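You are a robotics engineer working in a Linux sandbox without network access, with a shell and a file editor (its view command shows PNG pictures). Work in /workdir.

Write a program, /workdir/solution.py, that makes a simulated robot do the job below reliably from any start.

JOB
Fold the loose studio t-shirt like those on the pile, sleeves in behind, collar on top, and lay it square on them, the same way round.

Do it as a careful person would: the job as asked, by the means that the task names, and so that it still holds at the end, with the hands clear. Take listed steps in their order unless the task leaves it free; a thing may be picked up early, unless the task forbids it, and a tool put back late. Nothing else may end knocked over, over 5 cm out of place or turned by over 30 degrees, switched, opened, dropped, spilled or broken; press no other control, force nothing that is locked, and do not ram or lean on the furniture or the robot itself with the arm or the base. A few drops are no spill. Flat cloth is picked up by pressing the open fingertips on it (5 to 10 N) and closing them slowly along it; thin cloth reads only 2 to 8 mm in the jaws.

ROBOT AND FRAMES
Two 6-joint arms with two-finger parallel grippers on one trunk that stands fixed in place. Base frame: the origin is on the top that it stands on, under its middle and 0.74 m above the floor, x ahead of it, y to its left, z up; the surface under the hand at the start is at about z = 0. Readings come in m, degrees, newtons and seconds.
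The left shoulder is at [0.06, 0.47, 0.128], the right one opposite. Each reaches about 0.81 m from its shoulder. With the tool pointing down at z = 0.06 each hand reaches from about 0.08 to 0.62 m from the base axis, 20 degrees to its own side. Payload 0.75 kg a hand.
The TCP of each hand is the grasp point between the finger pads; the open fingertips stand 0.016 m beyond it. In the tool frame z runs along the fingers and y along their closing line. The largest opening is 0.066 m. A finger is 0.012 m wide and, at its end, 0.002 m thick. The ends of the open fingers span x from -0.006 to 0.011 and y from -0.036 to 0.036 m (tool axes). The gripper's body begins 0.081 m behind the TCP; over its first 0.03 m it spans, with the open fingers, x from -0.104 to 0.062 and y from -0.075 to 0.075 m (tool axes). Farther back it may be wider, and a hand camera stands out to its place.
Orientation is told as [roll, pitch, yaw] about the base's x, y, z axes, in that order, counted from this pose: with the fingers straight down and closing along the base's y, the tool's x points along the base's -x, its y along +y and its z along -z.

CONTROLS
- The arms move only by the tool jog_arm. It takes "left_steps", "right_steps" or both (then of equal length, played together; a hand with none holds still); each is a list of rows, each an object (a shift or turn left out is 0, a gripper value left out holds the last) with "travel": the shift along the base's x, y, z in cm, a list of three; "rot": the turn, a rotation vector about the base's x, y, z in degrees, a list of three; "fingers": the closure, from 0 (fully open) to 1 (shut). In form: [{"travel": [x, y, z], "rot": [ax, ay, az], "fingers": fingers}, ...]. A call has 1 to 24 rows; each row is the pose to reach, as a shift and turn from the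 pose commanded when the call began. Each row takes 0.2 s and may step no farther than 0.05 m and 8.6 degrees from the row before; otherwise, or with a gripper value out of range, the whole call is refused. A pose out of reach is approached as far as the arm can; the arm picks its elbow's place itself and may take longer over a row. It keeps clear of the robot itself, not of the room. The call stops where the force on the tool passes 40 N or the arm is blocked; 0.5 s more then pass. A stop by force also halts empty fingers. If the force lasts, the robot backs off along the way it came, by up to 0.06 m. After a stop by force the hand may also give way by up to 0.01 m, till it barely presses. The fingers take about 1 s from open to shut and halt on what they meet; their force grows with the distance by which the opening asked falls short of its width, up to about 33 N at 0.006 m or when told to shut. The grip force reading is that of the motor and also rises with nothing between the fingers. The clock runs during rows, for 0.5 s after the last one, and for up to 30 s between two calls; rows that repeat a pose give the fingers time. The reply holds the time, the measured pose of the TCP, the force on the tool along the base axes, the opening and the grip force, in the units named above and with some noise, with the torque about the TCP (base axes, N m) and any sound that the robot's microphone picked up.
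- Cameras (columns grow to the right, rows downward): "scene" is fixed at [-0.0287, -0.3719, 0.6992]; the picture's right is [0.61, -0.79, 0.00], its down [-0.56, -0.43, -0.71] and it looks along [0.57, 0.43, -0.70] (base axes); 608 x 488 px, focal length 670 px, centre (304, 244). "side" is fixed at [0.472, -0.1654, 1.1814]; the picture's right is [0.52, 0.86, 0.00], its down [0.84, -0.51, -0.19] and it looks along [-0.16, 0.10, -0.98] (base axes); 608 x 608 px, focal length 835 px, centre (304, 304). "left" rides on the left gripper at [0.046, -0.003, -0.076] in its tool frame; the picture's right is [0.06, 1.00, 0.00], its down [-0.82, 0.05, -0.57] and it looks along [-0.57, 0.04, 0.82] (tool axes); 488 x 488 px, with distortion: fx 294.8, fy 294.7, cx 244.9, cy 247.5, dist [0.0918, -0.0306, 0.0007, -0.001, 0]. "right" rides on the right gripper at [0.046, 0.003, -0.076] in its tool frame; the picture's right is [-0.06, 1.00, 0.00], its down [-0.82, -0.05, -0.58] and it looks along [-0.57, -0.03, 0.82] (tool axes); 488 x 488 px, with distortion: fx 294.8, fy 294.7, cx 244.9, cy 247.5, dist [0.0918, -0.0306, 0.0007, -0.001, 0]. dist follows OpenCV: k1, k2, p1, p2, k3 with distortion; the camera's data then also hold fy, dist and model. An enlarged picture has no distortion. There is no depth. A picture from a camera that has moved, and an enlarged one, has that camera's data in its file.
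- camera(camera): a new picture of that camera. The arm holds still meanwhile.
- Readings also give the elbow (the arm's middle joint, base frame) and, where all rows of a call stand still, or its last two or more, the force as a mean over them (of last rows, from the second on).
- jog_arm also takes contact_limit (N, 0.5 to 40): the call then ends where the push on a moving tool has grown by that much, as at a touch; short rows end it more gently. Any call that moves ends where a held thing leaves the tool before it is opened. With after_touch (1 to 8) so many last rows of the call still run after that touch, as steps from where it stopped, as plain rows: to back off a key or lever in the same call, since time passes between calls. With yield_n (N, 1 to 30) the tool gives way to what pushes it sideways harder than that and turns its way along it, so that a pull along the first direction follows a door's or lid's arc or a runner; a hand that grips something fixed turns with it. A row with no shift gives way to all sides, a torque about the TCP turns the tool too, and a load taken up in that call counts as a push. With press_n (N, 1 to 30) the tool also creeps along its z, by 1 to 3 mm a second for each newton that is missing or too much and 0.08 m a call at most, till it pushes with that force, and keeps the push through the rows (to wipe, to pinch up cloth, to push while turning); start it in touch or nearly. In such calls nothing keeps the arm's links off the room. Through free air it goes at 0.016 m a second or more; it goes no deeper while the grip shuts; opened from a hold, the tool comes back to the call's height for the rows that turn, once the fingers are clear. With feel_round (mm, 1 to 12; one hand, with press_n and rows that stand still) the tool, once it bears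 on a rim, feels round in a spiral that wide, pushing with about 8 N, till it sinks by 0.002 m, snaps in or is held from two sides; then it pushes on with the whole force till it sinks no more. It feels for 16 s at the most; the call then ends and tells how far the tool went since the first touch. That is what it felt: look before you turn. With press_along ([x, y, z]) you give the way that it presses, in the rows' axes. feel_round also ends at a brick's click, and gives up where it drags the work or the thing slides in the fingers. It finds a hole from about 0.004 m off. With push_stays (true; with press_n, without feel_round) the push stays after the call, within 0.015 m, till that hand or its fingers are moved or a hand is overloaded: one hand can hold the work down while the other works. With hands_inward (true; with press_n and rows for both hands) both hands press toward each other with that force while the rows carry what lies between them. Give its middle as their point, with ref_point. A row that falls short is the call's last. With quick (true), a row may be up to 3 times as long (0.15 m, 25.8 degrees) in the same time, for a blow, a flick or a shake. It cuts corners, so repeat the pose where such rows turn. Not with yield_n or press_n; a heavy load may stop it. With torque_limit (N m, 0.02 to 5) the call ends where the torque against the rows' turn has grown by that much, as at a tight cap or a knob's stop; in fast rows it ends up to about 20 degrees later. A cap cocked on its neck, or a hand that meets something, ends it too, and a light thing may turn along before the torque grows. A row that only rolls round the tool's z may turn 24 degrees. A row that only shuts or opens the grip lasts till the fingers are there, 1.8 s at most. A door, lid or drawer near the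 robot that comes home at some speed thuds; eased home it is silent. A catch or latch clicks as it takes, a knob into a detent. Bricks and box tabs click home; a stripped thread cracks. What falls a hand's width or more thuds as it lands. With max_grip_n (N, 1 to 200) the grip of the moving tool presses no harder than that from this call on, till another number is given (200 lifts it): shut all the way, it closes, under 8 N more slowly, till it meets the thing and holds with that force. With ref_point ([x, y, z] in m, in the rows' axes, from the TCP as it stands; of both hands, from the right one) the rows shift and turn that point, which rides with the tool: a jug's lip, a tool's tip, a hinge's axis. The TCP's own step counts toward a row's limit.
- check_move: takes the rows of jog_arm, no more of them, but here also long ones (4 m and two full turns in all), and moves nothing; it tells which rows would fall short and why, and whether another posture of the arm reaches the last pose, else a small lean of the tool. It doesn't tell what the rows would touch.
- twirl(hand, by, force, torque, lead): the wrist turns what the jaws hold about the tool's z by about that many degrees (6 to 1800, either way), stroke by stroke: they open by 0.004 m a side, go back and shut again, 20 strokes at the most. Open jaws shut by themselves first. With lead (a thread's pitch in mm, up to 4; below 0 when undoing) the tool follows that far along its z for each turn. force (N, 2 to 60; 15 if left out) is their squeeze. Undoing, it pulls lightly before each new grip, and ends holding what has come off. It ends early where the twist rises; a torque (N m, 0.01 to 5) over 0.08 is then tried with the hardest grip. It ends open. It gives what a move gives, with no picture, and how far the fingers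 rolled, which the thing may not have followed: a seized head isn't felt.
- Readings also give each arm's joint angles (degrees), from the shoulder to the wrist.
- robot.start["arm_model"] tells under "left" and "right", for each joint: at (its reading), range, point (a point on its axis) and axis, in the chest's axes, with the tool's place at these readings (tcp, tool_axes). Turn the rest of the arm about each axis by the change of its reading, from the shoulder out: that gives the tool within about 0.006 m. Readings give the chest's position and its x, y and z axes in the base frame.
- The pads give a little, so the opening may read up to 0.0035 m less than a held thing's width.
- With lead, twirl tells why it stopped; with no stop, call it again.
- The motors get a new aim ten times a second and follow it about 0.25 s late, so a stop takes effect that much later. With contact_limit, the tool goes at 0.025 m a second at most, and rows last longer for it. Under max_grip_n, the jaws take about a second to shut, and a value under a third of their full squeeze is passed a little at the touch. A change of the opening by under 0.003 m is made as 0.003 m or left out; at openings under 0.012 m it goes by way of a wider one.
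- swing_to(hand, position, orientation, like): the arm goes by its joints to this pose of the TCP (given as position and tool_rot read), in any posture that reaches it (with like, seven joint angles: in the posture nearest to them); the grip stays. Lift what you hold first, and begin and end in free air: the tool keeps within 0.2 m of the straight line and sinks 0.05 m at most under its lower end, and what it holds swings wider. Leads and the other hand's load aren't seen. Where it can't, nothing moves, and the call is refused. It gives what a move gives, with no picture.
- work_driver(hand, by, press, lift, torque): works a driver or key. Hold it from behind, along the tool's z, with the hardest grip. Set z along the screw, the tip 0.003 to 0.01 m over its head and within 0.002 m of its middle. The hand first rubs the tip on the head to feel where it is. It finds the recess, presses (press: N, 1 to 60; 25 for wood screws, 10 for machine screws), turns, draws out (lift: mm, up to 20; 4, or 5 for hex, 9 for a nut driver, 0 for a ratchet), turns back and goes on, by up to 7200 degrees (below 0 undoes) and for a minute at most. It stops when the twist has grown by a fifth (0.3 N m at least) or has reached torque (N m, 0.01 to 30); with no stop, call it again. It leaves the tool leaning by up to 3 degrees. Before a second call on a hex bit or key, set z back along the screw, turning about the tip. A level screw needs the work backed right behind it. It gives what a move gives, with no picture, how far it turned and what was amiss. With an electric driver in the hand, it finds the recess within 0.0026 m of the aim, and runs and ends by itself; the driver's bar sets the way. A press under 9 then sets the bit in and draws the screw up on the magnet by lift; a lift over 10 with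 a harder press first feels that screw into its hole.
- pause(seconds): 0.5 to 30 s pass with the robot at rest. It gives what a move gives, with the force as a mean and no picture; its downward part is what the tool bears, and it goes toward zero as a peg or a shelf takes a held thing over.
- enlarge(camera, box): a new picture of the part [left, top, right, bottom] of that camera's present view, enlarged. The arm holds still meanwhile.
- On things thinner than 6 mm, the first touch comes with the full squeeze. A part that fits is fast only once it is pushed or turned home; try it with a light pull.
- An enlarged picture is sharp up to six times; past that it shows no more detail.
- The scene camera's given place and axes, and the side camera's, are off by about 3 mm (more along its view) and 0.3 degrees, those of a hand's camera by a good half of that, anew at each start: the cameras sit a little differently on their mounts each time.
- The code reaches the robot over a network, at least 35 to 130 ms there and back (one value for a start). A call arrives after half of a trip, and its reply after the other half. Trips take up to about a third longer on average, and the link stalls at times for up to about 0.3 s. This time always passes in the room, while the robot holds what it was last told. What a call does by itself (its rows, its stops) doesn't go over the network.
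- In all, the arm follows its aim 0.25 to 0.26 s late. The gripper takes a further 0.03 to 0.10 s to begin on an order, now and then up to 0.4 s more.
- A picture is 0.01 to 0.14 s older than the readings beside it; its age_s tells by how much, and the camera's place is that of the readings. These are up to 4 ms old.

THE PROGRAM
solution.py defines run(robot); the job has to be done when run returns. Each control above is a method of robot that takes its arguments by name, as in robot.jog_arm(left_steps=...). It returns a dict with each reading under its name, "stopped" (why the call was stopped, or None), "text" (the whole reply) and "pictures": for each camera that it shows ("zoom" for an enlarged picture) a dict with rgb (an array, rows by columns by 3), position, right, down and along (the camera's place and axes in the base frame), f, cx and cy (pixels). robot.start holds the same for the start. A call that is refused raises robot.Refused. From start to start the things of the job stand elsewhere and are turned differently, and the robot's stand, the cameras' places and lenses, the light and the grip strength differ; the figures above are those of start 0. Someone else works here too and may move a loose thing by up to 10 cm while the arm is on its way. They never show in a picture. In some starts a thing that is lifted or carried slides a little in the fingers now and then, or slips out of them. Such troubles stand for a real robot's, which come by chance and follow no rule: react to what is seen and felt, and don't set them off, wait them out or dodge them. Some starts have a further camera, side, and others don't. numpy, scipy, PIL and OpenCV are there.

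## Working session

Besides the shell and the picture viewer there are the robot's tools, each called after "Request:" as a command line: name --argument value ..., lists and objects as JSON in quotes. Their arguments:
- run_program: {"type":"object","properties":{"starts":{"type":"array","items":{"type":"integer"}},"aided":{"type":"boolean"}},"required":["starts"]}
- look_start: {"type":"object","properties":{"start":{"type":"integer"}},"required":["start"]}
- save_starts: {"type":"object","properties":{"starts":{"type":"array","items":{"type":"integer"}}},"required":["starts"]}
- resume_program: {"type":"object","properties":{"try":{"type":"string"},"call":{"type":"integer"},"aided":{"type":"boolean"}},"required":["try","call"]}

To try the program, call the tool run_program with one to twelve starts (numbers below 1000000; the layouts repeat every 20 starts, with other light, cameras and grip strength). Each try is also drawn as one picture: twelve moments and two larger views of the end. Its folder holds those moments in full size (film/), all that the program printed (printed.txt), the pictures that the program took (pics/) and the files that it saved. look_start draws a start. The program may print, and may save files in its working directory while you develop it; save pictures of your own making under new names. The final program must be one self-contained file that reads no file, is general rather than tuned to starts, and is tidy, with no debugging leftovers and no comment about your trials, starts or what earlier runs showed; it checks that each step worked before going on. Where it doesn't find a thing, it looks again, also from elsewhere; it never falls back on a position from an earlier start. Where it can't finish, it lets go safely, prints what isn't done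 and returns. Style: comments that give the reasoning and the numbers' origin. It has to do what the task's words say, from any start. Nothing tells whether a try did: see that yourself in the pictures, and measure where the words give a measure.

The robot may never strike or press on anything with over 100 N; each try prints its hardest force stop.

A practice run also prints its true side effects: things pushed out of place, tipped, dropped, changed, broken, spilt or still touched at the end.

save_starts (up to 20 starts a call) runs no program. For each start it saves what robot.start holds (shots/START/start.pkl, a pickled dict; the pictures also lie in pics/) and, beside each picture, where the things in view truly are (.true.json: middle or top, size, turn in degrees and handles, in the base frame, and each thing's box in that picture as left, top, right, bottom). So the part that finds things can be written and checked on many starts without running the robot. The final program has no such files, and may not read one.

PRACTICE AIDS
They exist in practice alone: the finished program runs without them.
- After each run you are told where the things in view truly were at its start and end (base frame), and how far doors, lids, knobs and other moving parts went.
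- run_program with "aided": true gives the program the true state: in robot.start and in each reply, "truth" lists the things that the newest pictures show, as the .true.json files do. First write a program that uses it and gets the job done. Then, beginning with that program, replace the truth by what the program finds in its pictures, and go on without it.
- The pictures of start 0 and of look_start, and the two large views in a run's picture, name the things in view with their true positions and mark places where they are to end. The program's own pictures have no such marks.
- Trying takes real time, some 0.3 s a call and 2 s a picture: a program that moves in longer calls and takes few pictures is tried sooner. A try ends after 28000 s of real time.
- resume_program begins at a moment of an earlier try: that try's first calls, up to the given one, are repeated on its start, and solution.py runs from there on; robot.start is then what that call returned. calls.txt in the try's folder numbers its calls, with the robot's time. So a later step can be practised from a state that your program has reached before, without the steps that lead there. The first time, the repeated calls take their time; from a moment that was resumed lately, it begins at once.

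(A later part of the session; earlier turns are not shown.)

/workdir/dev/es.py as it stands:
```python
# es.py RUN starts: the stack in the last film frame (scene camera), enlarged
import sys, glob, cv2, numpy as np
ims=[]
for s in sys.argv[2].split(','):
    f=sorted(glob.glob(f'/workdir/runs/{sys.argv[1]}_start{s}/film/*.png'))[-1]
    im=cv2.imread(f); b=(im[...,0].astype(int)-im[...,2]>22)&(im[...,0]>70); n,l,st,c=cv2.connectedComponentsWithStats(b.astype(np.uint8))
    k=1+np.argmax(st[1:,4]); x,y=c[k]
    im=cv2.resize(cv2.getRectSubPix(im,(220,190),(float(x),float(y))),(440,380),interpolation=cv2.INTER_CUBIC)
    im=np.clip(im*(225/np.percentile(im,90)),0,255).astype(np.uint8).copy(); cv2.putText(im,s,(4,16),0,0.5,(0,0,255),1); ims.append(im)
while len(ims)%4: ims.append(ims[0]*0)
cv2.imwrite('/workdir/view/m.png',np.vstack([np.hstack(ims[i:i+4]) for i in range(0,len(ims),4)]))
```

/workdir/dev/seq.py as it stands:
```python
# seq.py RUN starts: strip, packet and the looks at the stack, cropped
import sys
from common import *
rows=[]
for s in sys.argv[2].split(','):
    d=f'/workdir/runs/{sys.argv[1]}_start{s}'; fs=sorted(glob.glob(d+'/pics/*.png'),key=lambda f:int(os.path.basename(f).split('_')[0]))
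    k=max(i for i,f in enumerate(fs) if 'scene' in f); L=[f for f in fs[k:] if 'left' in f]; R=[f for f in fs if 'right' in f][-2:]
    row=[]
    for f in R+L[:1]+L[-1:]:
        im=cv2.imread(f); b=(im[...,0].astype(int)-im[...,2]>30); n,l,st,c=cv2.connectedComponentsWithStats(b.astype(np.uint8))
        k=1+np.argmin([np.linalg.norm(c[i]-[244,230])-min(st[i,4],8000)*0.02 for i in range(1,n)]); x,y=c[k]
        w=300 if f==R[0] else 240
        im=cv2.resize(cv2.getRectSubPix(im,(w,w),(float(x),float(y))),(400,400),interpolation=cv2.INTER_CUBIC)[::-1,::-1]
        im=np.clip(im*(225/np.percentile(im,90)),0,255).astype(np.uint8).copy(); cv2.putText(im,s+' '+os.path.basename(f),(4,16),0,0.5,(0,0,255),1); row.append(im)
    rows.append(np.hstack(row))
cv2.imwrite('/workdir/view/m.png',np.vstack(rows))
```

View /workdir/view/m.png

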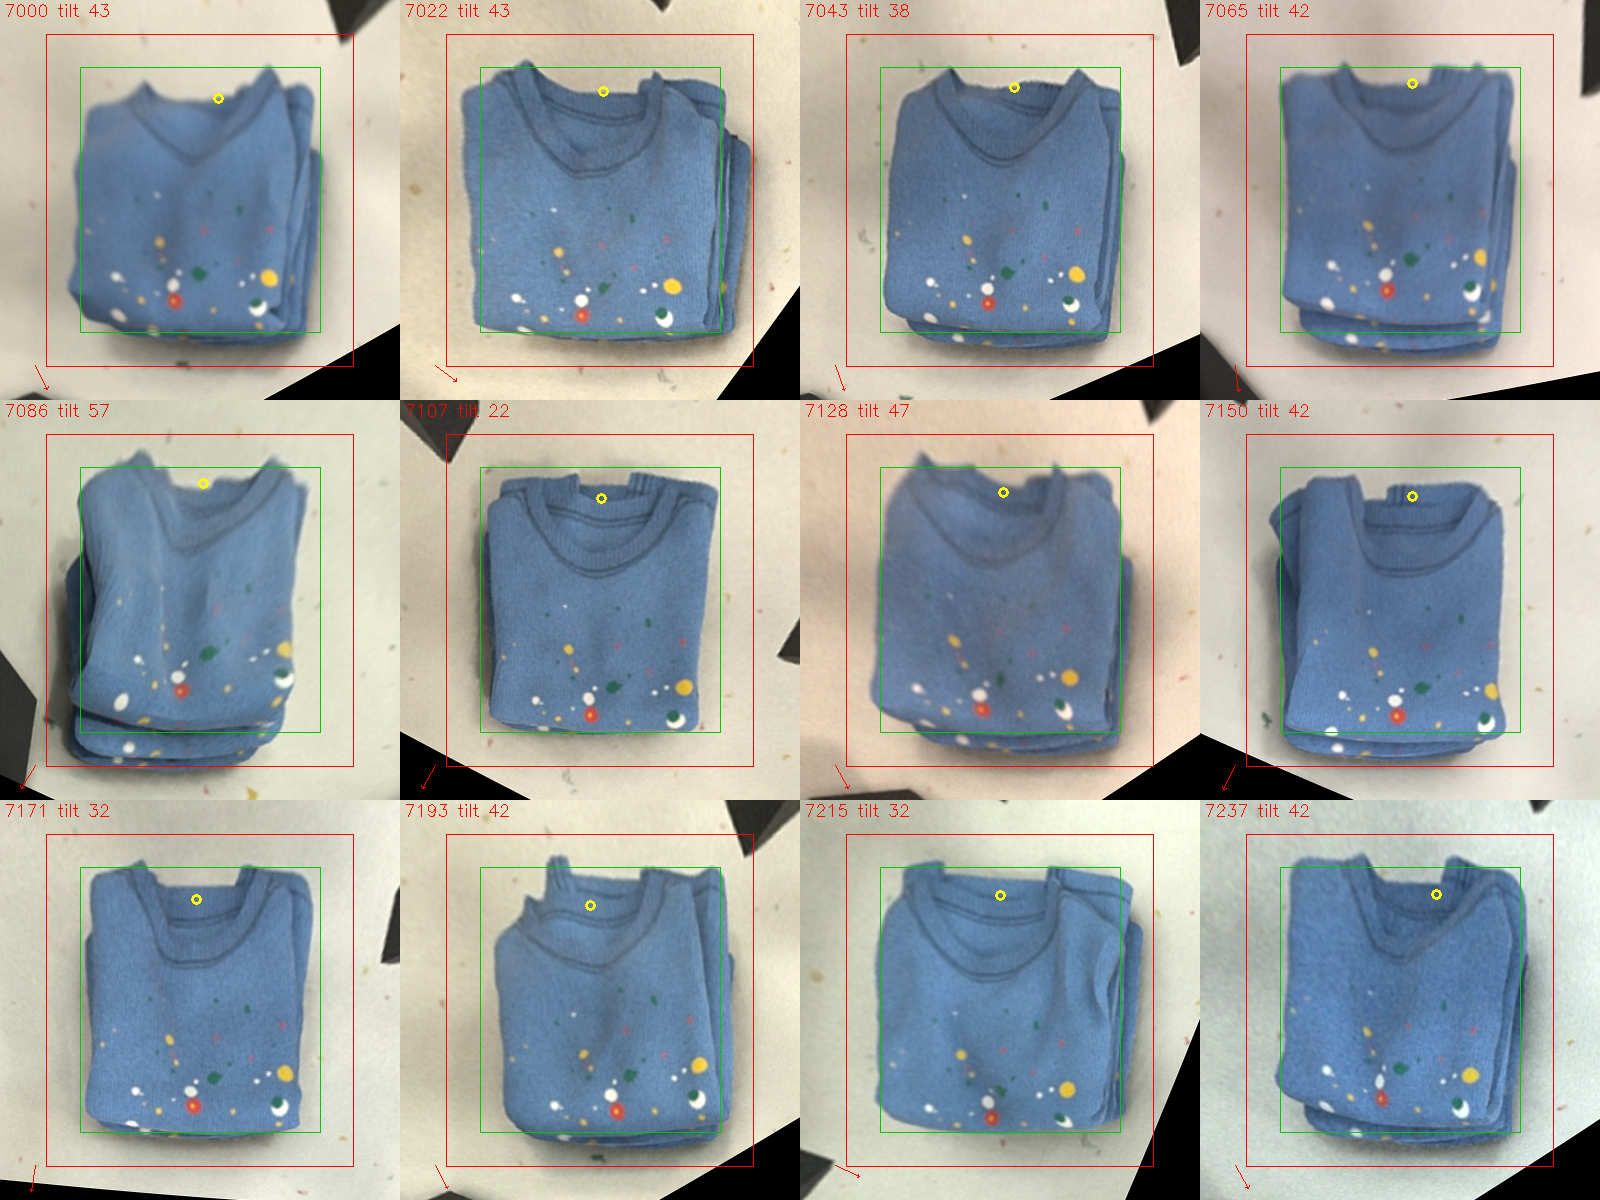

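```bash
cd /workdir/dev; OMP_NUM_THREADS=1 python3 es.py 078 7000,7022,7043,7065,7086,7107,7128,7150,7171,7193,7215,7237; cp ../view/m.png ../view/m2.png; OMP_NUM_THREADS=1 python3 seq.py 078 7237,7193,7000
```

```text
Traceback (most recent call last):
  File "/workdir/dev/es.py", line 7, in <module>
    k=1+np.argmax(st[1:,4]); x,y=c[k]
        ~~~~~~~~~^^^^^^^^^^
ValueError: attempt to get argmax of an empty sequence
```

View /workdir/view/m2.png

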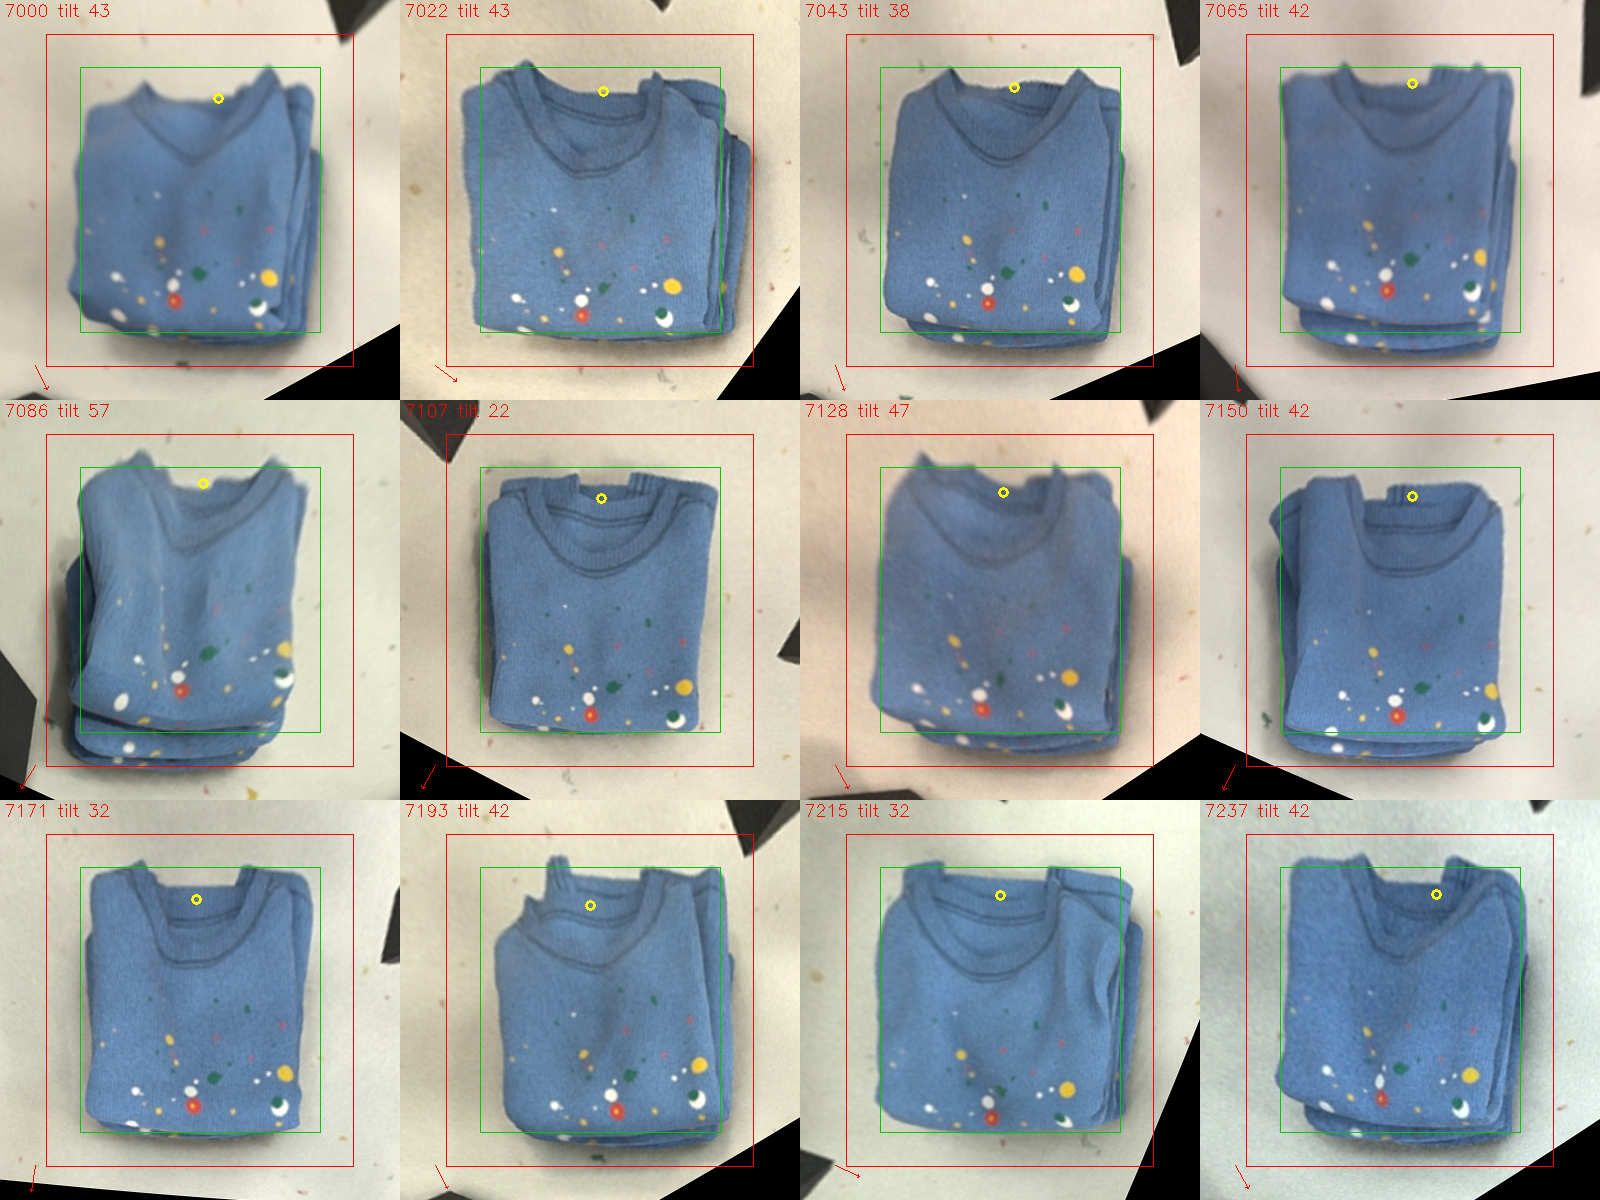

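View /workdir/view/m.png

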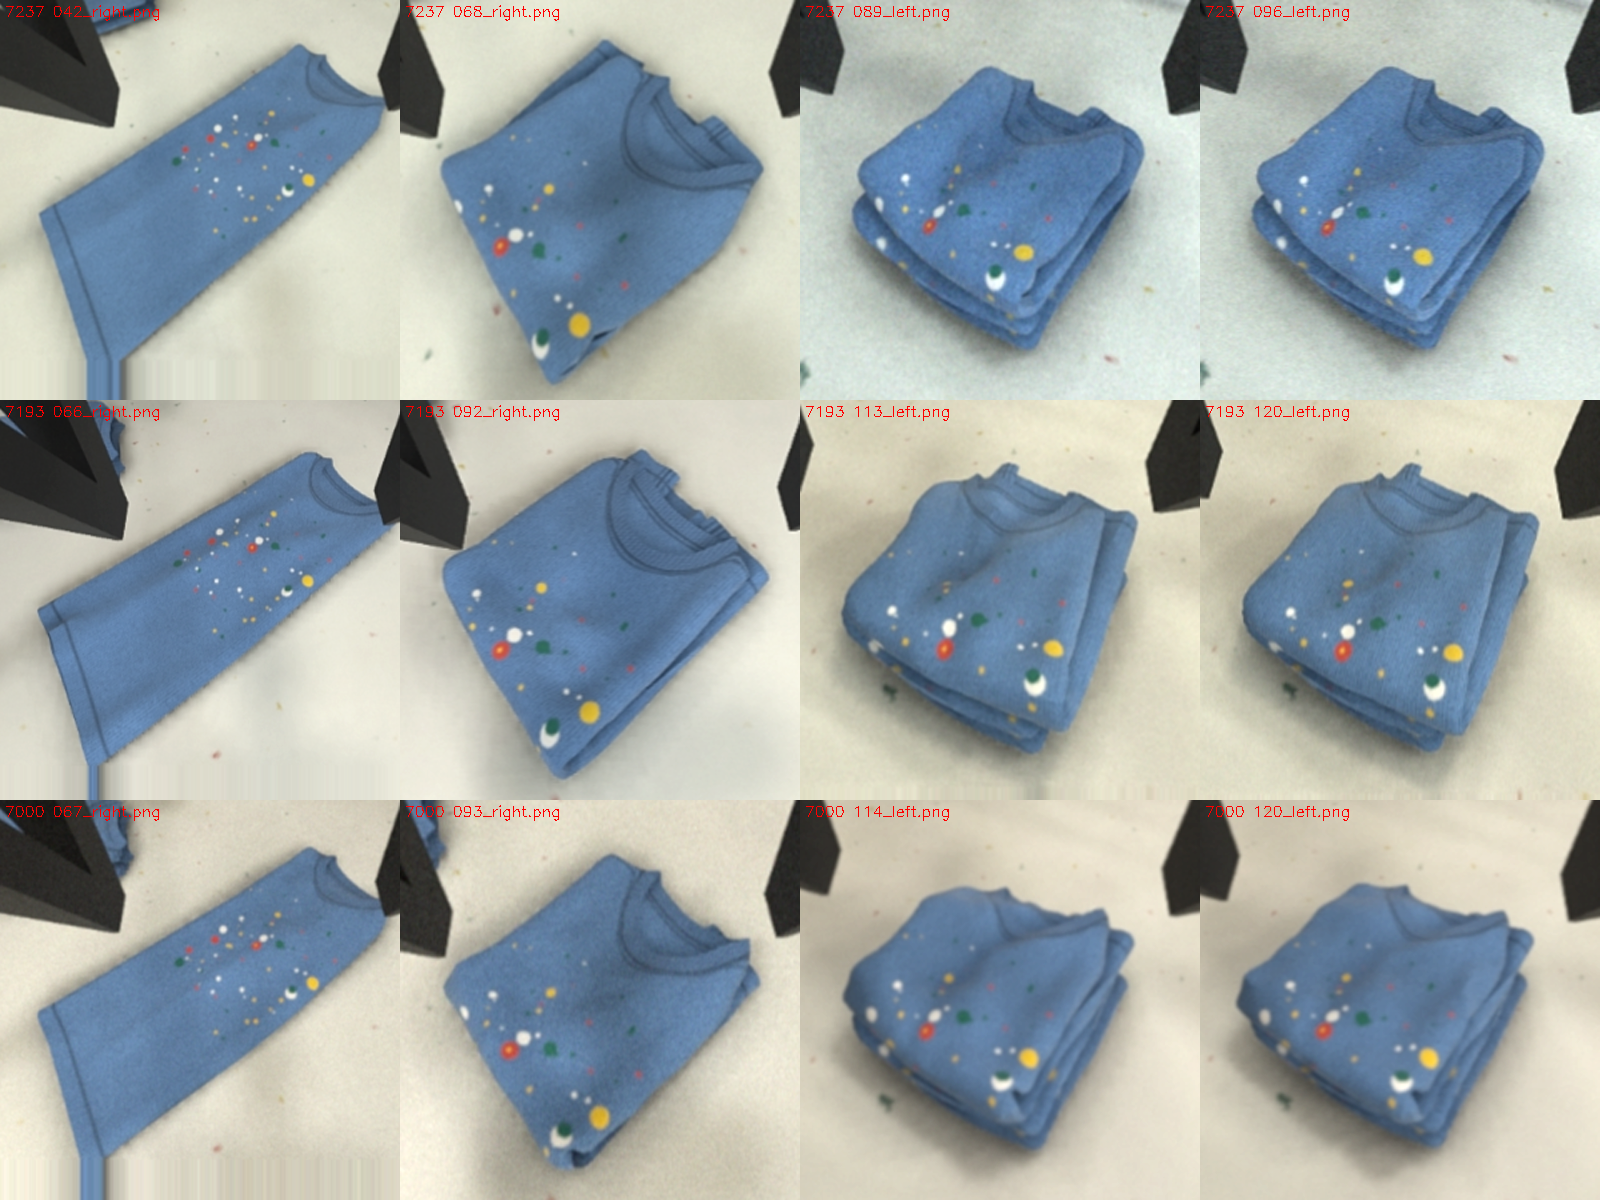

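Request:
run_program --starts '[148201,259304,360409,471512,582614,693716,704818,815919,926017,137113,248220,359306]'

```text
start 148201: the program ran to its end; ended at 124 s after 81 calls; force stops 0; side effects: none; picture: runs/079_start148201/film.png
truly, at the start (base frame, m): blue studio t-shirt middle [0.427, -0.1, 0.002], its own corners (two of the hem, then the upper outer ends) [[0.212, 0.036, 0.002], [0.233, -0.264, 0.003], [0.544, -0.322, 0.003], [0.512, 0.137, 0.003]], the middle of its top edge [0.607, -0.087, 0.002], 100% lying open; folded blue t-shirt middle [0.249, 0.219, 0.03], turned -107.0 degrees; folded blue t-shirt middle [0.249, 0.21, 0.01], turned -110.0 degrees
truly, at the end (base frame, m): blue studio t-shirt middle [0.239, 0.234, 0.052], its own corners (two of the hem, then the upper outer ends) [[0.351, 0.252, 0.051], [0.335, 0.169, 0.051], [0.259, 0.291, 0.052], [0.256, 0.19, 0.054]], the middle of its top edge [0.323, 0.217, 0.047], 28% lying open; folded blue t-shirt middle [0.249, 0.219, 0.03], turned -107.0 degrees; folded blue t-shirt middle [0.249, 0.21, 0.01], turned -110.0 degrees

start 259304: the program ran to its end; ended at 120 s after 81 calls; force stops 0; side effects: none; picture: runs/079_start259304/film.png
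truly, at the start (base frame, m): blue studio t-shirt middle [0.379, -0.144, 0.002], its own corners (two of the hem, then the upper outer ends) [[0.163, -0.008, 0.002], [0.185, -0.309, 0.002], [0.496, -0.366, 0.003], [0.463, 0.093, 0.003]], the middle of its top edge [0.558, -0.13, 0.002], 100% lying open; folded blue t-shirt middle [0.168, 0.162, 0.03], turned -70.0 degrees; folded blue t-shirt middle [0.175, 0.161, 0.01], turned -73.0 degrees
truly, at the end (base frame, m): blue studio t-shirt middle [0.155, 0.162, 0.052], its own corners (two of the hem, then the upper outer ends) [[0.223, 0.276, 0.055], [0.271, 0.167, 0.052], [0.17, 0.195, 0.046], [0.195, 0.124, 0.054]], the middle of its top edge [0.241, 0.175, 0.048], 30% lying open; folded blue t-shirt middle [0.167, 0.164, 0.03], turned -71.0 degrees; folded blue t-shirt middle [0.175, 0.162, 0.01], turned -73.0 degrees

start 360409: the program ran to its end; ended at 138 s after 102 calls; force stops 0; side effects: none; picture: runs/079_start360409/film.png
truly, at the start (base frame, m): blue studio t-shirt middle [0.426, -0.149, 0.002], its own corners (two of the hem, then the upper outer ends) [[0.196, -0.039, 0.002], [0.252, -0.335, 0.002], [0.568, -0.357, 0.003], [0.482, 0.096, 0.003]], the middle of its top edge [0.603, -0.116, 0.002], 100% lying open; folded blue t-shirt middle [0.37, 0.262, 0.03], turned -85.0 degrees; folded blue t-shirt middle [0.377, 0.257, 0.01], turned -87.0 degrees
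truly, at the end (base frame, m): blue studio t-shirt middle [0.362, 0.262, 0.052], its own corners (two of the hem, then the upper outer ends) [[0.47, 0.318, 0.048], [0.477, 0.237, 0.051], [0.362, 0.317, 0.061], [0.39, 0.208, 0.06]], the middle of its top edge [0.447, 0.257, 0.048], 27% lying open; folded blue t-shirt middle [0.37, 0.262, 0.03], turned -85.0 degrees; folded blue t-shirt middle [0.377, 0.257, 0.01], turned -87.0 degrees

start 471512: the program ran to its end; ended at 159 s after 100 calls; force stops 0; side effects: none; picture: runs/079_start471512/film.png
truly, at the start (base frame, m): blue studio t-shirt middle [0.37, -0.194, 0.002], its own corners (two of the hem, then the upper outer ends) [[0.149, -0.068, 0.002], [0.183, -0.368, 0.002], [0.496, -0.411, 0.003], [0.444, 0.046, 0.003]], the middle of its top edge [0.549, -0.174, 0.002], 100% lying open; folded blue t-shirt middle [0.264, 0.213, 0.03], turned -59.0 degrees; folded blue t-shirt middle [0.271, 0.21, 0.01], turned -62.0 degrees
truly, at the end (base frame, m): blue studio t-shirt middle [0.253, 0.211, 0.053], its own corners (two of the hem, then the upper outer ends) [[0.304, 0.327, 0.053], [0.365, 0.235, 0.054], [0.239, 0.262, 0.066], [0.299, 0.184, 0.054]], the middle of its top edge [0.333, 0.242, 0.051], 26% lying open; folded blue t-shirt middle [0.264, 0.213, 0.03], turned -59.0 degrees; folded blue t-shirt middle [0.271, 0.21, 0.01], turned -62.0 degrees

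start 582614: the program ran to its end; ended at 124 s after 81 calls; force stops 0; side effects: none; picture: runs/079_start582614/film.png
truly, at the start (base frame, m): blue studio t-shirt middle [0.392, -0.082, 0.002], its own corners (two of the hem, then the upper outer ends) [[0.174, 0.05, 0.002], [0.201, -0.25, 0.002], [0.513, -0.302, 0.003], [0.471, 0.157, 0.003]], the middle of its top edge [0.571, -0.065, 0.002], 100% lying open; folded blue t-shirt middle [0.196, 0.229, 0.03], turned -86.0 degrees; folded blue t-shirt middle [0.203, 0.223, 0.01], turned -89.0 degrees
truly, at the end (base frame, m): blue studio t-shirt middle [0.19, 0.236, 0.053], its own corners (two of the hem, then the upper outer ends) [[0.289, 0.293, 0.047], [0.298, 0.225, 0.05], [0.194, 0.296, 0.059], [0.235, 0.192, 0.055]], the middle of its top edge [0.282, 0.223, 0.052], 25% lying open; folded blue t-shirt middle [0.196, 0.229, 0.03], turned -86.0 degrees; folded blue t-shirt middle [0.203, 0.223, 0.01], turned -89.0 degrees

start 693716: the program ran to its end; ended at 126 s after 81 calls; force stops 0; side effects: none; picture: runs/079_start693716/film.png
truly, at the start (base frame, m): blue studio t-shirt middle [0.35, -0.132, 0.002], its own corners (two of the hem, then the upper outer ends) [[0.133, 0.002, 0.002], [0.158, -0.298, 0.002], [0.469, -0.353, 0.003], [0.432, 0.106, 0.003]], the middle of its top edge [0.529, -0.117, 0.002], 100% lying open; folded blue t-shirt middle [0.325, 0.286, 0.03], turned -68.0 degrees; folded blue t-shirt middle [0.332, 0.287, 0.01], turned -70.0 degrees
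truly, at the end (base frame, m): blue studio t-shirt middle [0.311, 0.282, 0.053], its own corners (two of the hem, then the upper outer ends) [[0.375, 0.383, 0.04], [0.422, 0.282, 0.047], [0.312, 0.33, 0.063], [0.356, 0.255, 0.055]], the middle of its top edge [0.405, 0.292, 0.05], 27% lying open; folded blue t-shirt middle [0.325, 0.286, 0.03], turned -68.0 degrees; folded blue t-shirt middle [0.332, 0.287, 0.01], turned -70.0 degrees

start 704818: the program ran to its end; ended at 144 s after 100 calls; force stops 0; side effects: none; picture: runs/079_start704818/film.png
truly, at the start (base frame, m): blue studio t-shirt middle [0.457, -0.147, 0.002], its own corners (two of the hem, then the upper outer ends) [[0.243, -0.009, 0.002], [0.262, -0.31, 0.002], [0.572, -0.37, 0.003], [0.543, 0.089, 0.003]], the middle of its top edge [0.637, -0.135, 0.002], 100% lying open; folded blue t-shirt middle [0.277, 0.237, 0.03], turned -95.0 degrees; folded blue t-shirt middle [0.282, 0.23, 0.01], turned -97.0 degrees
truly, at the end (base frame, m): blue studio t-shirt middle [0.264, 0.235, 0.053], its own corners (two of the hem, then the upper outer ends) [[0.375, 0.26, 0.059], [0.38, 0.191, 0.051], [0.268, 0.296, 0.058], [0.284, 0.187, 0.054]], the middle of its top edge [0.342, 0.231, 0.046], 27% lying open; folded blue t-shirt middle [0.277, 0.238, 0.03], turned -95.0 degrees; folded blue t-shirt middle [0.282, 0.23, 0.01], turned -97.0 degrees

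start 815919: the program ran to its end; ended at 143 s after 100 calls; force stops 0; side effects: none; picture: runs/079_start815919/film.png
truly, at the start (base frame, m): blue studio t-shirt middle [0.433, -0.141, 0.002], its own corners (two of the hem, then the upper outer ends) [[0.216, -0.007, 0.002], [0.241, -0.307, 0.002], [0.552, -0.362, 0.003], [0.515, 0.097, 0.003]], the middle of its top edge [0.612, -0.126, 0.002], 100% lying open; folded blue t-shirt middle [0.299, 0.262, 0.03], turned -84.0 degrees; folded blue t-shirt middle [0.306, 0.259, 0.01], turned -87.0 degrees
truly, at the end (base frame, m): blue studio t-shirt middle [0.284, 0.262, 0.052], its own corners (two of the hem, then the upper outer ends) [[0.381, 0.345, 0.052], [0.398, 0.212, 0.048], [0.278, 0.334, 0.056], [0.327, 0.232, 0.054]], the middle of its top edge [0.373, 0.266, 0.048], 29% lying open; folded blue t-shirt middle [0.299, 0.262, 0.03], turned -84.0 degrees; folded blue t-shirt middle [0.306, 0.259, 0.01], turned -87.0 degrees

start 926017: the program ran to its end; ended at 121 s after 81 calls; force stops 0; side effects: none; picture: runs/079_start926017/film.png
truly, at the start (base frame, m): blue studio t-shirt middle [0.423, -0.089, 0.002], its own corners (two of the hem, then the upper outer ends) [[0.201, 0.035, 0.002], [0.237, -0.263, 0.002], [0.551, -0.306, 0.003], [0.495, 0.151, 0.003]], the middle of its top edge [0.602, -0.068, 0.002], 100% lying open; folded blue t-shirt middle [0.307, 0.305, 0.03], turned -94.0 degrees; folded blue t-shirt middle [0.312, 0.298, 0.01], turned -96.0 degrees
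truly, at the end (base frame, m): blue studio t-shirt middle [0.3, 0.309, 0.054], its own corners (two of the hem, then the upper outer ends) [[0.408, 0.353, 0.053], [0.409, 0.268, 0.048], [0.303, 0.365, 0.057], [0.332, 0.262, 0.061]], the middle of its top edge [0.388, 0.301, 0.047], 26% lying open; folded blue t-shirt middle [0.307, 0.305, 0.03], turned -94.0 degrees; folded blue t-shirt middle [0.312, 0.298, 0.01], turned -96.0 degrees

start 137113: the program ran to its end; ended at 158 s after 102 calls; force stops 0; side effects: none; picture: runs/079_start137113/film.png
truly, at the start (base frame, m): blue studio t-shirt middle [0.398, -0.153, 0.002], its own corners (two of the hem, then the upper outer ends) [[0.187, -0.01, 0.002], [0.199, -0.311, 0.002], [0.507, -0.379, 0.003], [0.49, 0.081, 0.003]], the middle of its top edge [0.578, -0.146, 0.002], 100% lying open; folded blue t-shirt middle [0.223, 0.242, 0.03], turned -113.0 degrees; folded blue t-shirt middle [0.222, 0.233, 0.01], turned -116.0 degrees
truly, at the end (base frame, m): blue studio t-shirt middle [0.213, 0.254, 0.053], its own corners (two of the hem, then the upper outer ends) [[0.331, 0.245, 0.069], [0.302, 0.174, 0.052], [0.228, 0.309, 0.058], [0.221, 0.213, 0.061]], the middle of its top edge [0.293, 0.225, 0.05], 28% lying open; folded blue t-shirt middle [0.223, 0.242, 0.03], turned -113.0 degrees; folded blue t-shirt middle [0.222, 0.233, 0.01], turned -116.0 degrees

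start 248220: the program ran to its end; ended at 147 s after 102 calls; force stops 0; side effects: none; picture: runs/079_start248220/film.png
truly, at the start (base frame, m): blue studio t-shirt middle [0.431, -0.164, 0.002], its own corners (two of the hem, then the upper outer ends) [[0.192, -0.079, 0.002], [0.279, -0.367, 0.002], [0.595, -0.355, 0.003], [0.462, 0.086, 0.003]], the middle of its top edge [0.604, -0.112, 0.002], 100% lying open; folded blue t-shirt middle [0.231, 0.238, 0.03], turned -111.0 degrees; folded blue t-shirt middle [0.231, 0.229, 0.01], turned -114.0 degrees
truly, at the end (base frame, m): blue studio t-shirt middle [0.227, 0.245, 0.054], its own corners (two of the hem, then the upper outer ends) [[0.326, 0.229, 0.049], [0.314, 0.174, 0.048], [0.258, 0.304, 0.056], [0.245, 0.191, 0.058]], the middle of its top edge [0.308, 0.203, 0.052], 26% lying open; folded blue t-shirt middle [0.231, 0.238, 0.03], turned -111.0 degrees; folded blue t-shirt middle [0.231, 0.229, 0.01], turned -114.0 degrees

start 359306: the program ran to its end; ended at 136 s after 81 calls; force stops 0; side effects: none; picture: runs/079_start359306/film.png
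truly, at the start (base frame, m): blue studio t-shirt middle [0.32, -0.099, 0.002], its own corners (two of the hem, then the upper outer ends) [[0.107, 0.04, 0.002], [0.124, -0.261, 0.003], [0.434, -0.323, 0.003], [0.407, 0.137, 0.003]], the middle of its top edge [0.5, -0.088, 0.002], 100% lying open; folded blue t-shirt middle [0.148, 0.265, 0.03], turned -81.0 degrees; folded blue t-shirt middle [0.155, 0.263, 0.01], turned -84.0 degrees
truly, at the end (base frame, m): blue studio t-shirt middle [0.15, 0.271, 0.052], its own corners (two of the hem, then the upper outer ends) [[0.252, 0.318, 0.047], [0.258, 0.231, 0.05], [0.164, 0.322, 0.059], [0.178, 0.234, 0.054]], the middle of its top edge [0.24, 0.261, 0.047], 27% lying open; folded blue t-shirt middle [0.148, 0.265, 0.03], turned -81.0 degrees; folded blue t-shirt middle [0.155, 0.263, 0.01], turned -84.0 degrees
```

```bash
cd /workdir/dev; cat >> ends.txt <<'E'
148201 0.239 0.234 0.323 0.217
259304 0.155 0.162 0.241 0.175
360409 0.362 0.262 0.447 0.257
471512 0.253 0.211 0.333 0.242
582614 0.19 0.236 0.282 0.223
693716 0.311 0.282 0.405 0.292
704818 0.264 0.235 0.342 0.231
815919 0.284 0.262 0.373 0.266
926017 0.3 0.309 0.388 0.301
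137113 0.213 0.254 0.293 0.225
248220 0.227 0.245 0.308 0.203
359306 0.15 0.271 0.24 0.261
E
grep . ../runs/079_start*/printed.txt; OMP_NUM_THREADS=1 python3 uv.py 079 148201,259304,360409,471512,582614,693716,704818,815919,926017,137113,248220,359306
```

```text
148201 outline back/front/left/right [-94  92  96 -98] true middle, neck [[-14, 11], [71, 20]]
259304 outline back/front/left/right [-91  96  99 -94] true middle, neck [[-12, 4], [73, -13]]
360409 outline back/front/left/right [-97  99  90 -80] true middle, neck [[-8, 1], [76, -12]]
471512 outline back/front/left/right [-97  93  91 -83] true middle, neck [[-10, 4], [74, -11]]
582614 outline back/front/left/right [-100   90   92  -82] true middle, neck [[-5, 7], [85, -12]]
693716 outline back/front/left/right [-93  79  91 -90] true middle, neck [[-14, 2], [76, -24]]
704818 outline back/front/left/right [-94  96  82 -88] true middle, neck [[-13, -3], [65, 0]]
815919 outline back/front/left/right [ -99   78   85 -107] true middle, neck [[-15, 2], [74, -4]]
926017 outline back/front/left/right [-94  93  87 -89] true middle, neck [[-7, 4], [81, 2]]
137113 outline back/front/left/right [-93 104  91 -91] true middle, neck [[-14, 7], [71, 12]]
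248220 outline back/front/left/right [-93  93  88 -89] true middle, neck [[-6, 5], [84, -5]]
359306 outline back/front/left/right [-94 108  85 -88] true middle, neck [[3, 6], [90, -18]]
```

View /workdir/view/m.png

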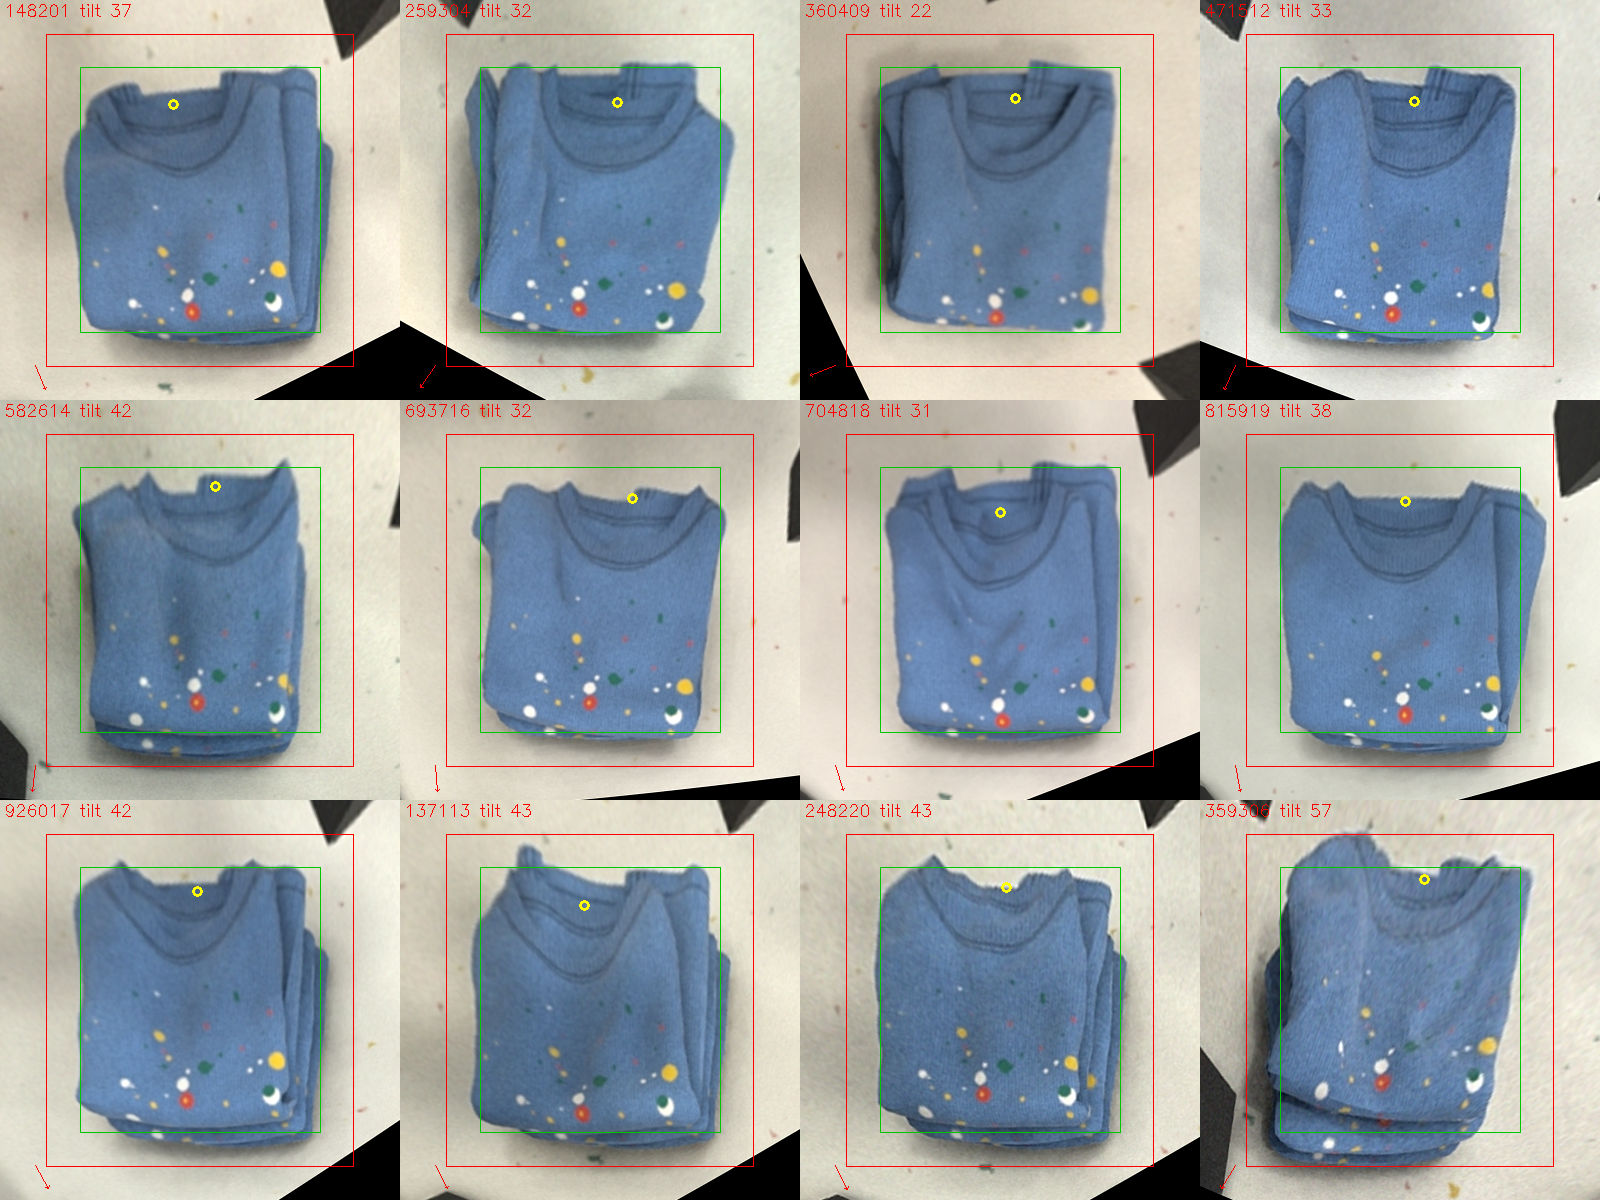

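```bash
cd /workdir/dev; cat sh2.py; cat common.py | head -60; ls ../runs/079_start148201; python3 sh2.py 076; python3 sh2.py 075
```

```text
# sh2.py RUNS: neck and hem corners (across) in strip, packet and on the pile; hem minus neck along
import re,sys,glob,numpy as np
ints=lambda s:np.array(re.findall(r'-?\d+',s),int)
A=[]
for run in sys.argv[1:]:
  for f in sorted(glob.glob(f'/workdir/runs/{run}_start*/log.txt')):
    L=open(f).read().split('\n'); st=int(f.split('start')[1].split('/')[0]); F=[l for l in L if 'in true pile frame' in l]
    try: iP=[i for i,l in enumerate(L) if l.startswith('P ')][0]; iS=[i for i,l in enumerate(L) if l.startswith('S ')][-1]
    except IndexError: continue
    m=lambda l:ints(l.split('own')[1]).reshape(5,2); s,p=m(L[iS+1]),m(L[iP+1]); e=m(F[-1]) if F else p*0
    seen=ints([l for l in L if l.startswith('seen')][-1]) if F else np.zeros(4)
    r=[st,ints(L[iS])[1],s[0,1]-s[4,1],s[1,1]-s[4,1],s[2,1]-s[4,1],s[3,1]-s[4,1],*ints(L[iP]),p[0,1]-p[4,1],p[1,1]-p[4,1],p[2,1]-p[4,1],p[3,1]-p[4,1],p[:2,0].mean()-p[4,0],e[0,1]-e[4,1],e[1,1]-e[4,1],e[2,1]-e[4,1],e[3,1]-e[4,1],e[:2,0].mean()-e[4,0],*e[4],*seen]
    A.append(r); print(run,*['%4.0f'%a for a in r])
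print('      st |S W  hL   hR   cR   cL |P  L    W   hL   hR   cR   cL  h-n |E hL   hR   cR   cL  h-n neck x y | back front left right'); A=np.array(A); print('   ',*['%4.0f'%a for a in A.mean(0)]); print('   ',*['%4.0f'%a for a in A.std(0)])
import pickle,json,cv2,numpy as np,glob,os
np.set_printoptions(precision=4, suppress=True, linewidth=200)
def load(i):
    s=pickle.load(open(f'/workdir/shots/{i}/start.pkl','rb'))
    sh=None;piles={}
    for c in s['pictures']:
        for t in json.load(open(f'/workdir/shots/{i}/pics/000_{c}.true.json'))['things']:
            if 'own_corners' in t: sh=t
            elif 'size' in t: piles[t['centre'][2]]=t
    return s,sh,[piles[k] for k in sorted(piles)]
def loadpic(f):
    p=json.load(open(f[:-4]+'.json'))
    p={k:(np.array(v) if isinstance(v,list) else v) for k,v in p.items()}
    p['rgb']=cv2.imread(f)[:,:,::-1].copy(); return p
def frame(sh):
    c=np.array(sh['own_corners'])[:,:2]; n=np.array(sh['neck'][:2])
    o=(c[0]+c[1])/2; d=(c[0]-c[1])+(c[3]-c[2]); v=d/np.linalg.norm(d); u=np.array([v[1],-v[0]])
    return o,u,v
def project(p,X):
    R=np.array([p['right'],p['down'],p['along']]); Y=(X-p['position'])@R.T
    x,y=Y[...,0]/Y[...,2],Y[...,1]/Y[...,2]
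    if 'dist' in p:
        k1,k2,p1,p2,k3=p['dist']; r2=np.minimum(x*x+y*y,2.2); g=1+k1*r2+k2*r2*r2+k3*r2**3
        x,y=x*g+2*p1*x*y+p2*(r2+2*x*x),y*g+p1*(r2+2*y*y)+2*p2*x*y
    out=np.stack([x*p['f']+p['cx'],y*p.get('fy',p['f'])+p['cy']],-1)
    out[Y[...,2]<=0.01]=-1000
    return out
def ortho(p,o,u,v,ur,vr,res=0.001,z=0.002):
    a=np.arange(ur[1],ur[0],-res); b=np.arange(vr[1],vr[0],-res)
    A,B=np.meshgrid(a,b,indexing='ij')
    X=np.concatenate([o+A[...,None]*u+B[...,None]*v,np.full(A.shape+(1,),z)],-1)
    m=project(p,X).astype(np.float32)-0.5
    return cv2.remap(p['rgb'],m[...,0],m[...,1],cv2.INTER_CUBIC)
calls.txt
film
film.png
pics
printed.txt
solution.py
076 6041  143   26   11   86  -48  191  161   65  -14   99  -33   14   47  -21   80  -33   17   74  -12  -94   91   78  -92
076 6043  152   19   -8   68  -59  186  157   41   -1   75  -42   16   32  -24   66  -41   19   79   -9  -95   90   83  -88
076 6044  154   19  -17   55  -65  192  164   44  -18   60  -58   21   28  -35   54  -56   20   77   -1  -86  100   89  -76
076 6045  153   30   -7   73  -55  195  162   49  -19   80  -39   24   40  -31   70  -36   20   75   -7  -92   91   84  -81
076 6046  165   23  -20   41  -47  189  183   64  -43   14  -24    8   46  -45   20   -9    6   92   -3  -97  105   88  -92
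076 6048  155   16   -4   57  -48  190  173   22  -47   47  -47   24   14  -55   52  -33   22   71    4  -87   85   85 -100
076 6049  154   34   -4   51  -56  189  174   88    6   52  -40   12   86  -13   56  -33   12   81  -14  -93   94  105  -87
076 6051  153   31  -10   75  -54  191  160   60   -3   81  -48   20   50  -28   68  -44   18   76   -8  -90   97   84  -84
076 6052  154   20   -7   65  -50  189  168   48  -30   66  -36   24   36  -46   47  -38   20   80    3  -93   95   88  -83
076 6054  155   22   -9   58  -53  193  173   50  -25   61  -33   26   32  -34   44  -32   24   78    6  -95   99   96  -80
076 6056  154   22  -10   64  -60  193  166   51  -10   68  -47   22   42  -16   64  -41   19   79   -8  -91   93   82  -82
076 6057  149   14   -5   57  -54  191  170   43  -37   57  -43   20   34  -42   56  -36   20   84   -6  -92   97   82 -102
      st |S W  hL   hR   cR   cL |P  L    W   hL   hR   cR   cL  h-n |E hL   hR   cR   cL  h-n neck x y | back front left right
    6049  153   23   -8   62  -54  191  168   52  -20   63  -41   19   41  -32   56  -36   18   79   -5  -92   95   87  -87
       5    5    6    7   12    5    2    7   15   16   20    8    5   17   12   15   10    5    5    6    3    5    7    8
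075 6020  156   26  -14   64  -52  192  170   49  -37   64  -39   22   39  -47   58  -35   24   76    8  -87  102   89  -92
075 6022  157   33  -12   69  -38  191  172   64  -36   69  -24   18   40  -46   59  -27   15   81   -5  -91   90   82  -98
075 6027  165   23  -28   45  -52  185  185   64  -40   36  -38   15   66  -48   36  -34   17   84    1  -94  100   96  -90
075 6030  157   56  -13   73  -47  191  168   92  -16   82  -36   23   64  -43   74  -35   20   71  -12  -96   84   90  -92
075 6033  168   51  -19   48  -44  202  183   95  -40   45  -36   47   13  -66   37  -41   36   54    4  -92   95   90 -106
075 6035  165   47   -9   55  -39  189  188   70  -37   38  -15   22   61  -51   32  -14   24   75  -10 -100   91   77 -107
075 6120  152   52  -12   72  -47  182  170   82  -18   81  -37   10   57  -31   71  -38    5   83  -16  -97   85   81  -94
075 6122  165   37  -11   59  -35  182  181  134  -20   42  -21   16   53  -21   42  -20   12   74   -4  -97   94   99 -100
075 6127  157   23  -21   59  -57  185  173   41  -25   56  -29   21   31  -62   49  -23   12   76  -11 -101   96   82  -95
075 6130  156   37  -14   61  -48  182  171   86   12   82  -21    3   75   -7   74  -21    4   72    0  -97   75  101  -90
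075 6133  164   39  -24   57  -45  190  188  135  -40   64  -29   24   37  -44   57  -28   24   67  -12  -92   89   80  -96
075 6135  159   19  -11   54  -50  186  172   50  -27   54  -42    9   56  -24   58  -30   10   87  -19  -96   98   73  -98
      st |S W  hL   hR   cR   cL |P  L    W   hL   hR   cR   cL  h-n |E hL   hR   cR   cL  h-n neck x y | back front left right
    6078  160   37  -16   60  -46  188  177   80  -27   59  -31   19   49  -41   54  -29   17   75   -6  -95   92   87  -96
      50    5   12    6    8    6    6    7   29   15   16    8   10   17   16   14    8    9    8    8    4    7    9    5
```

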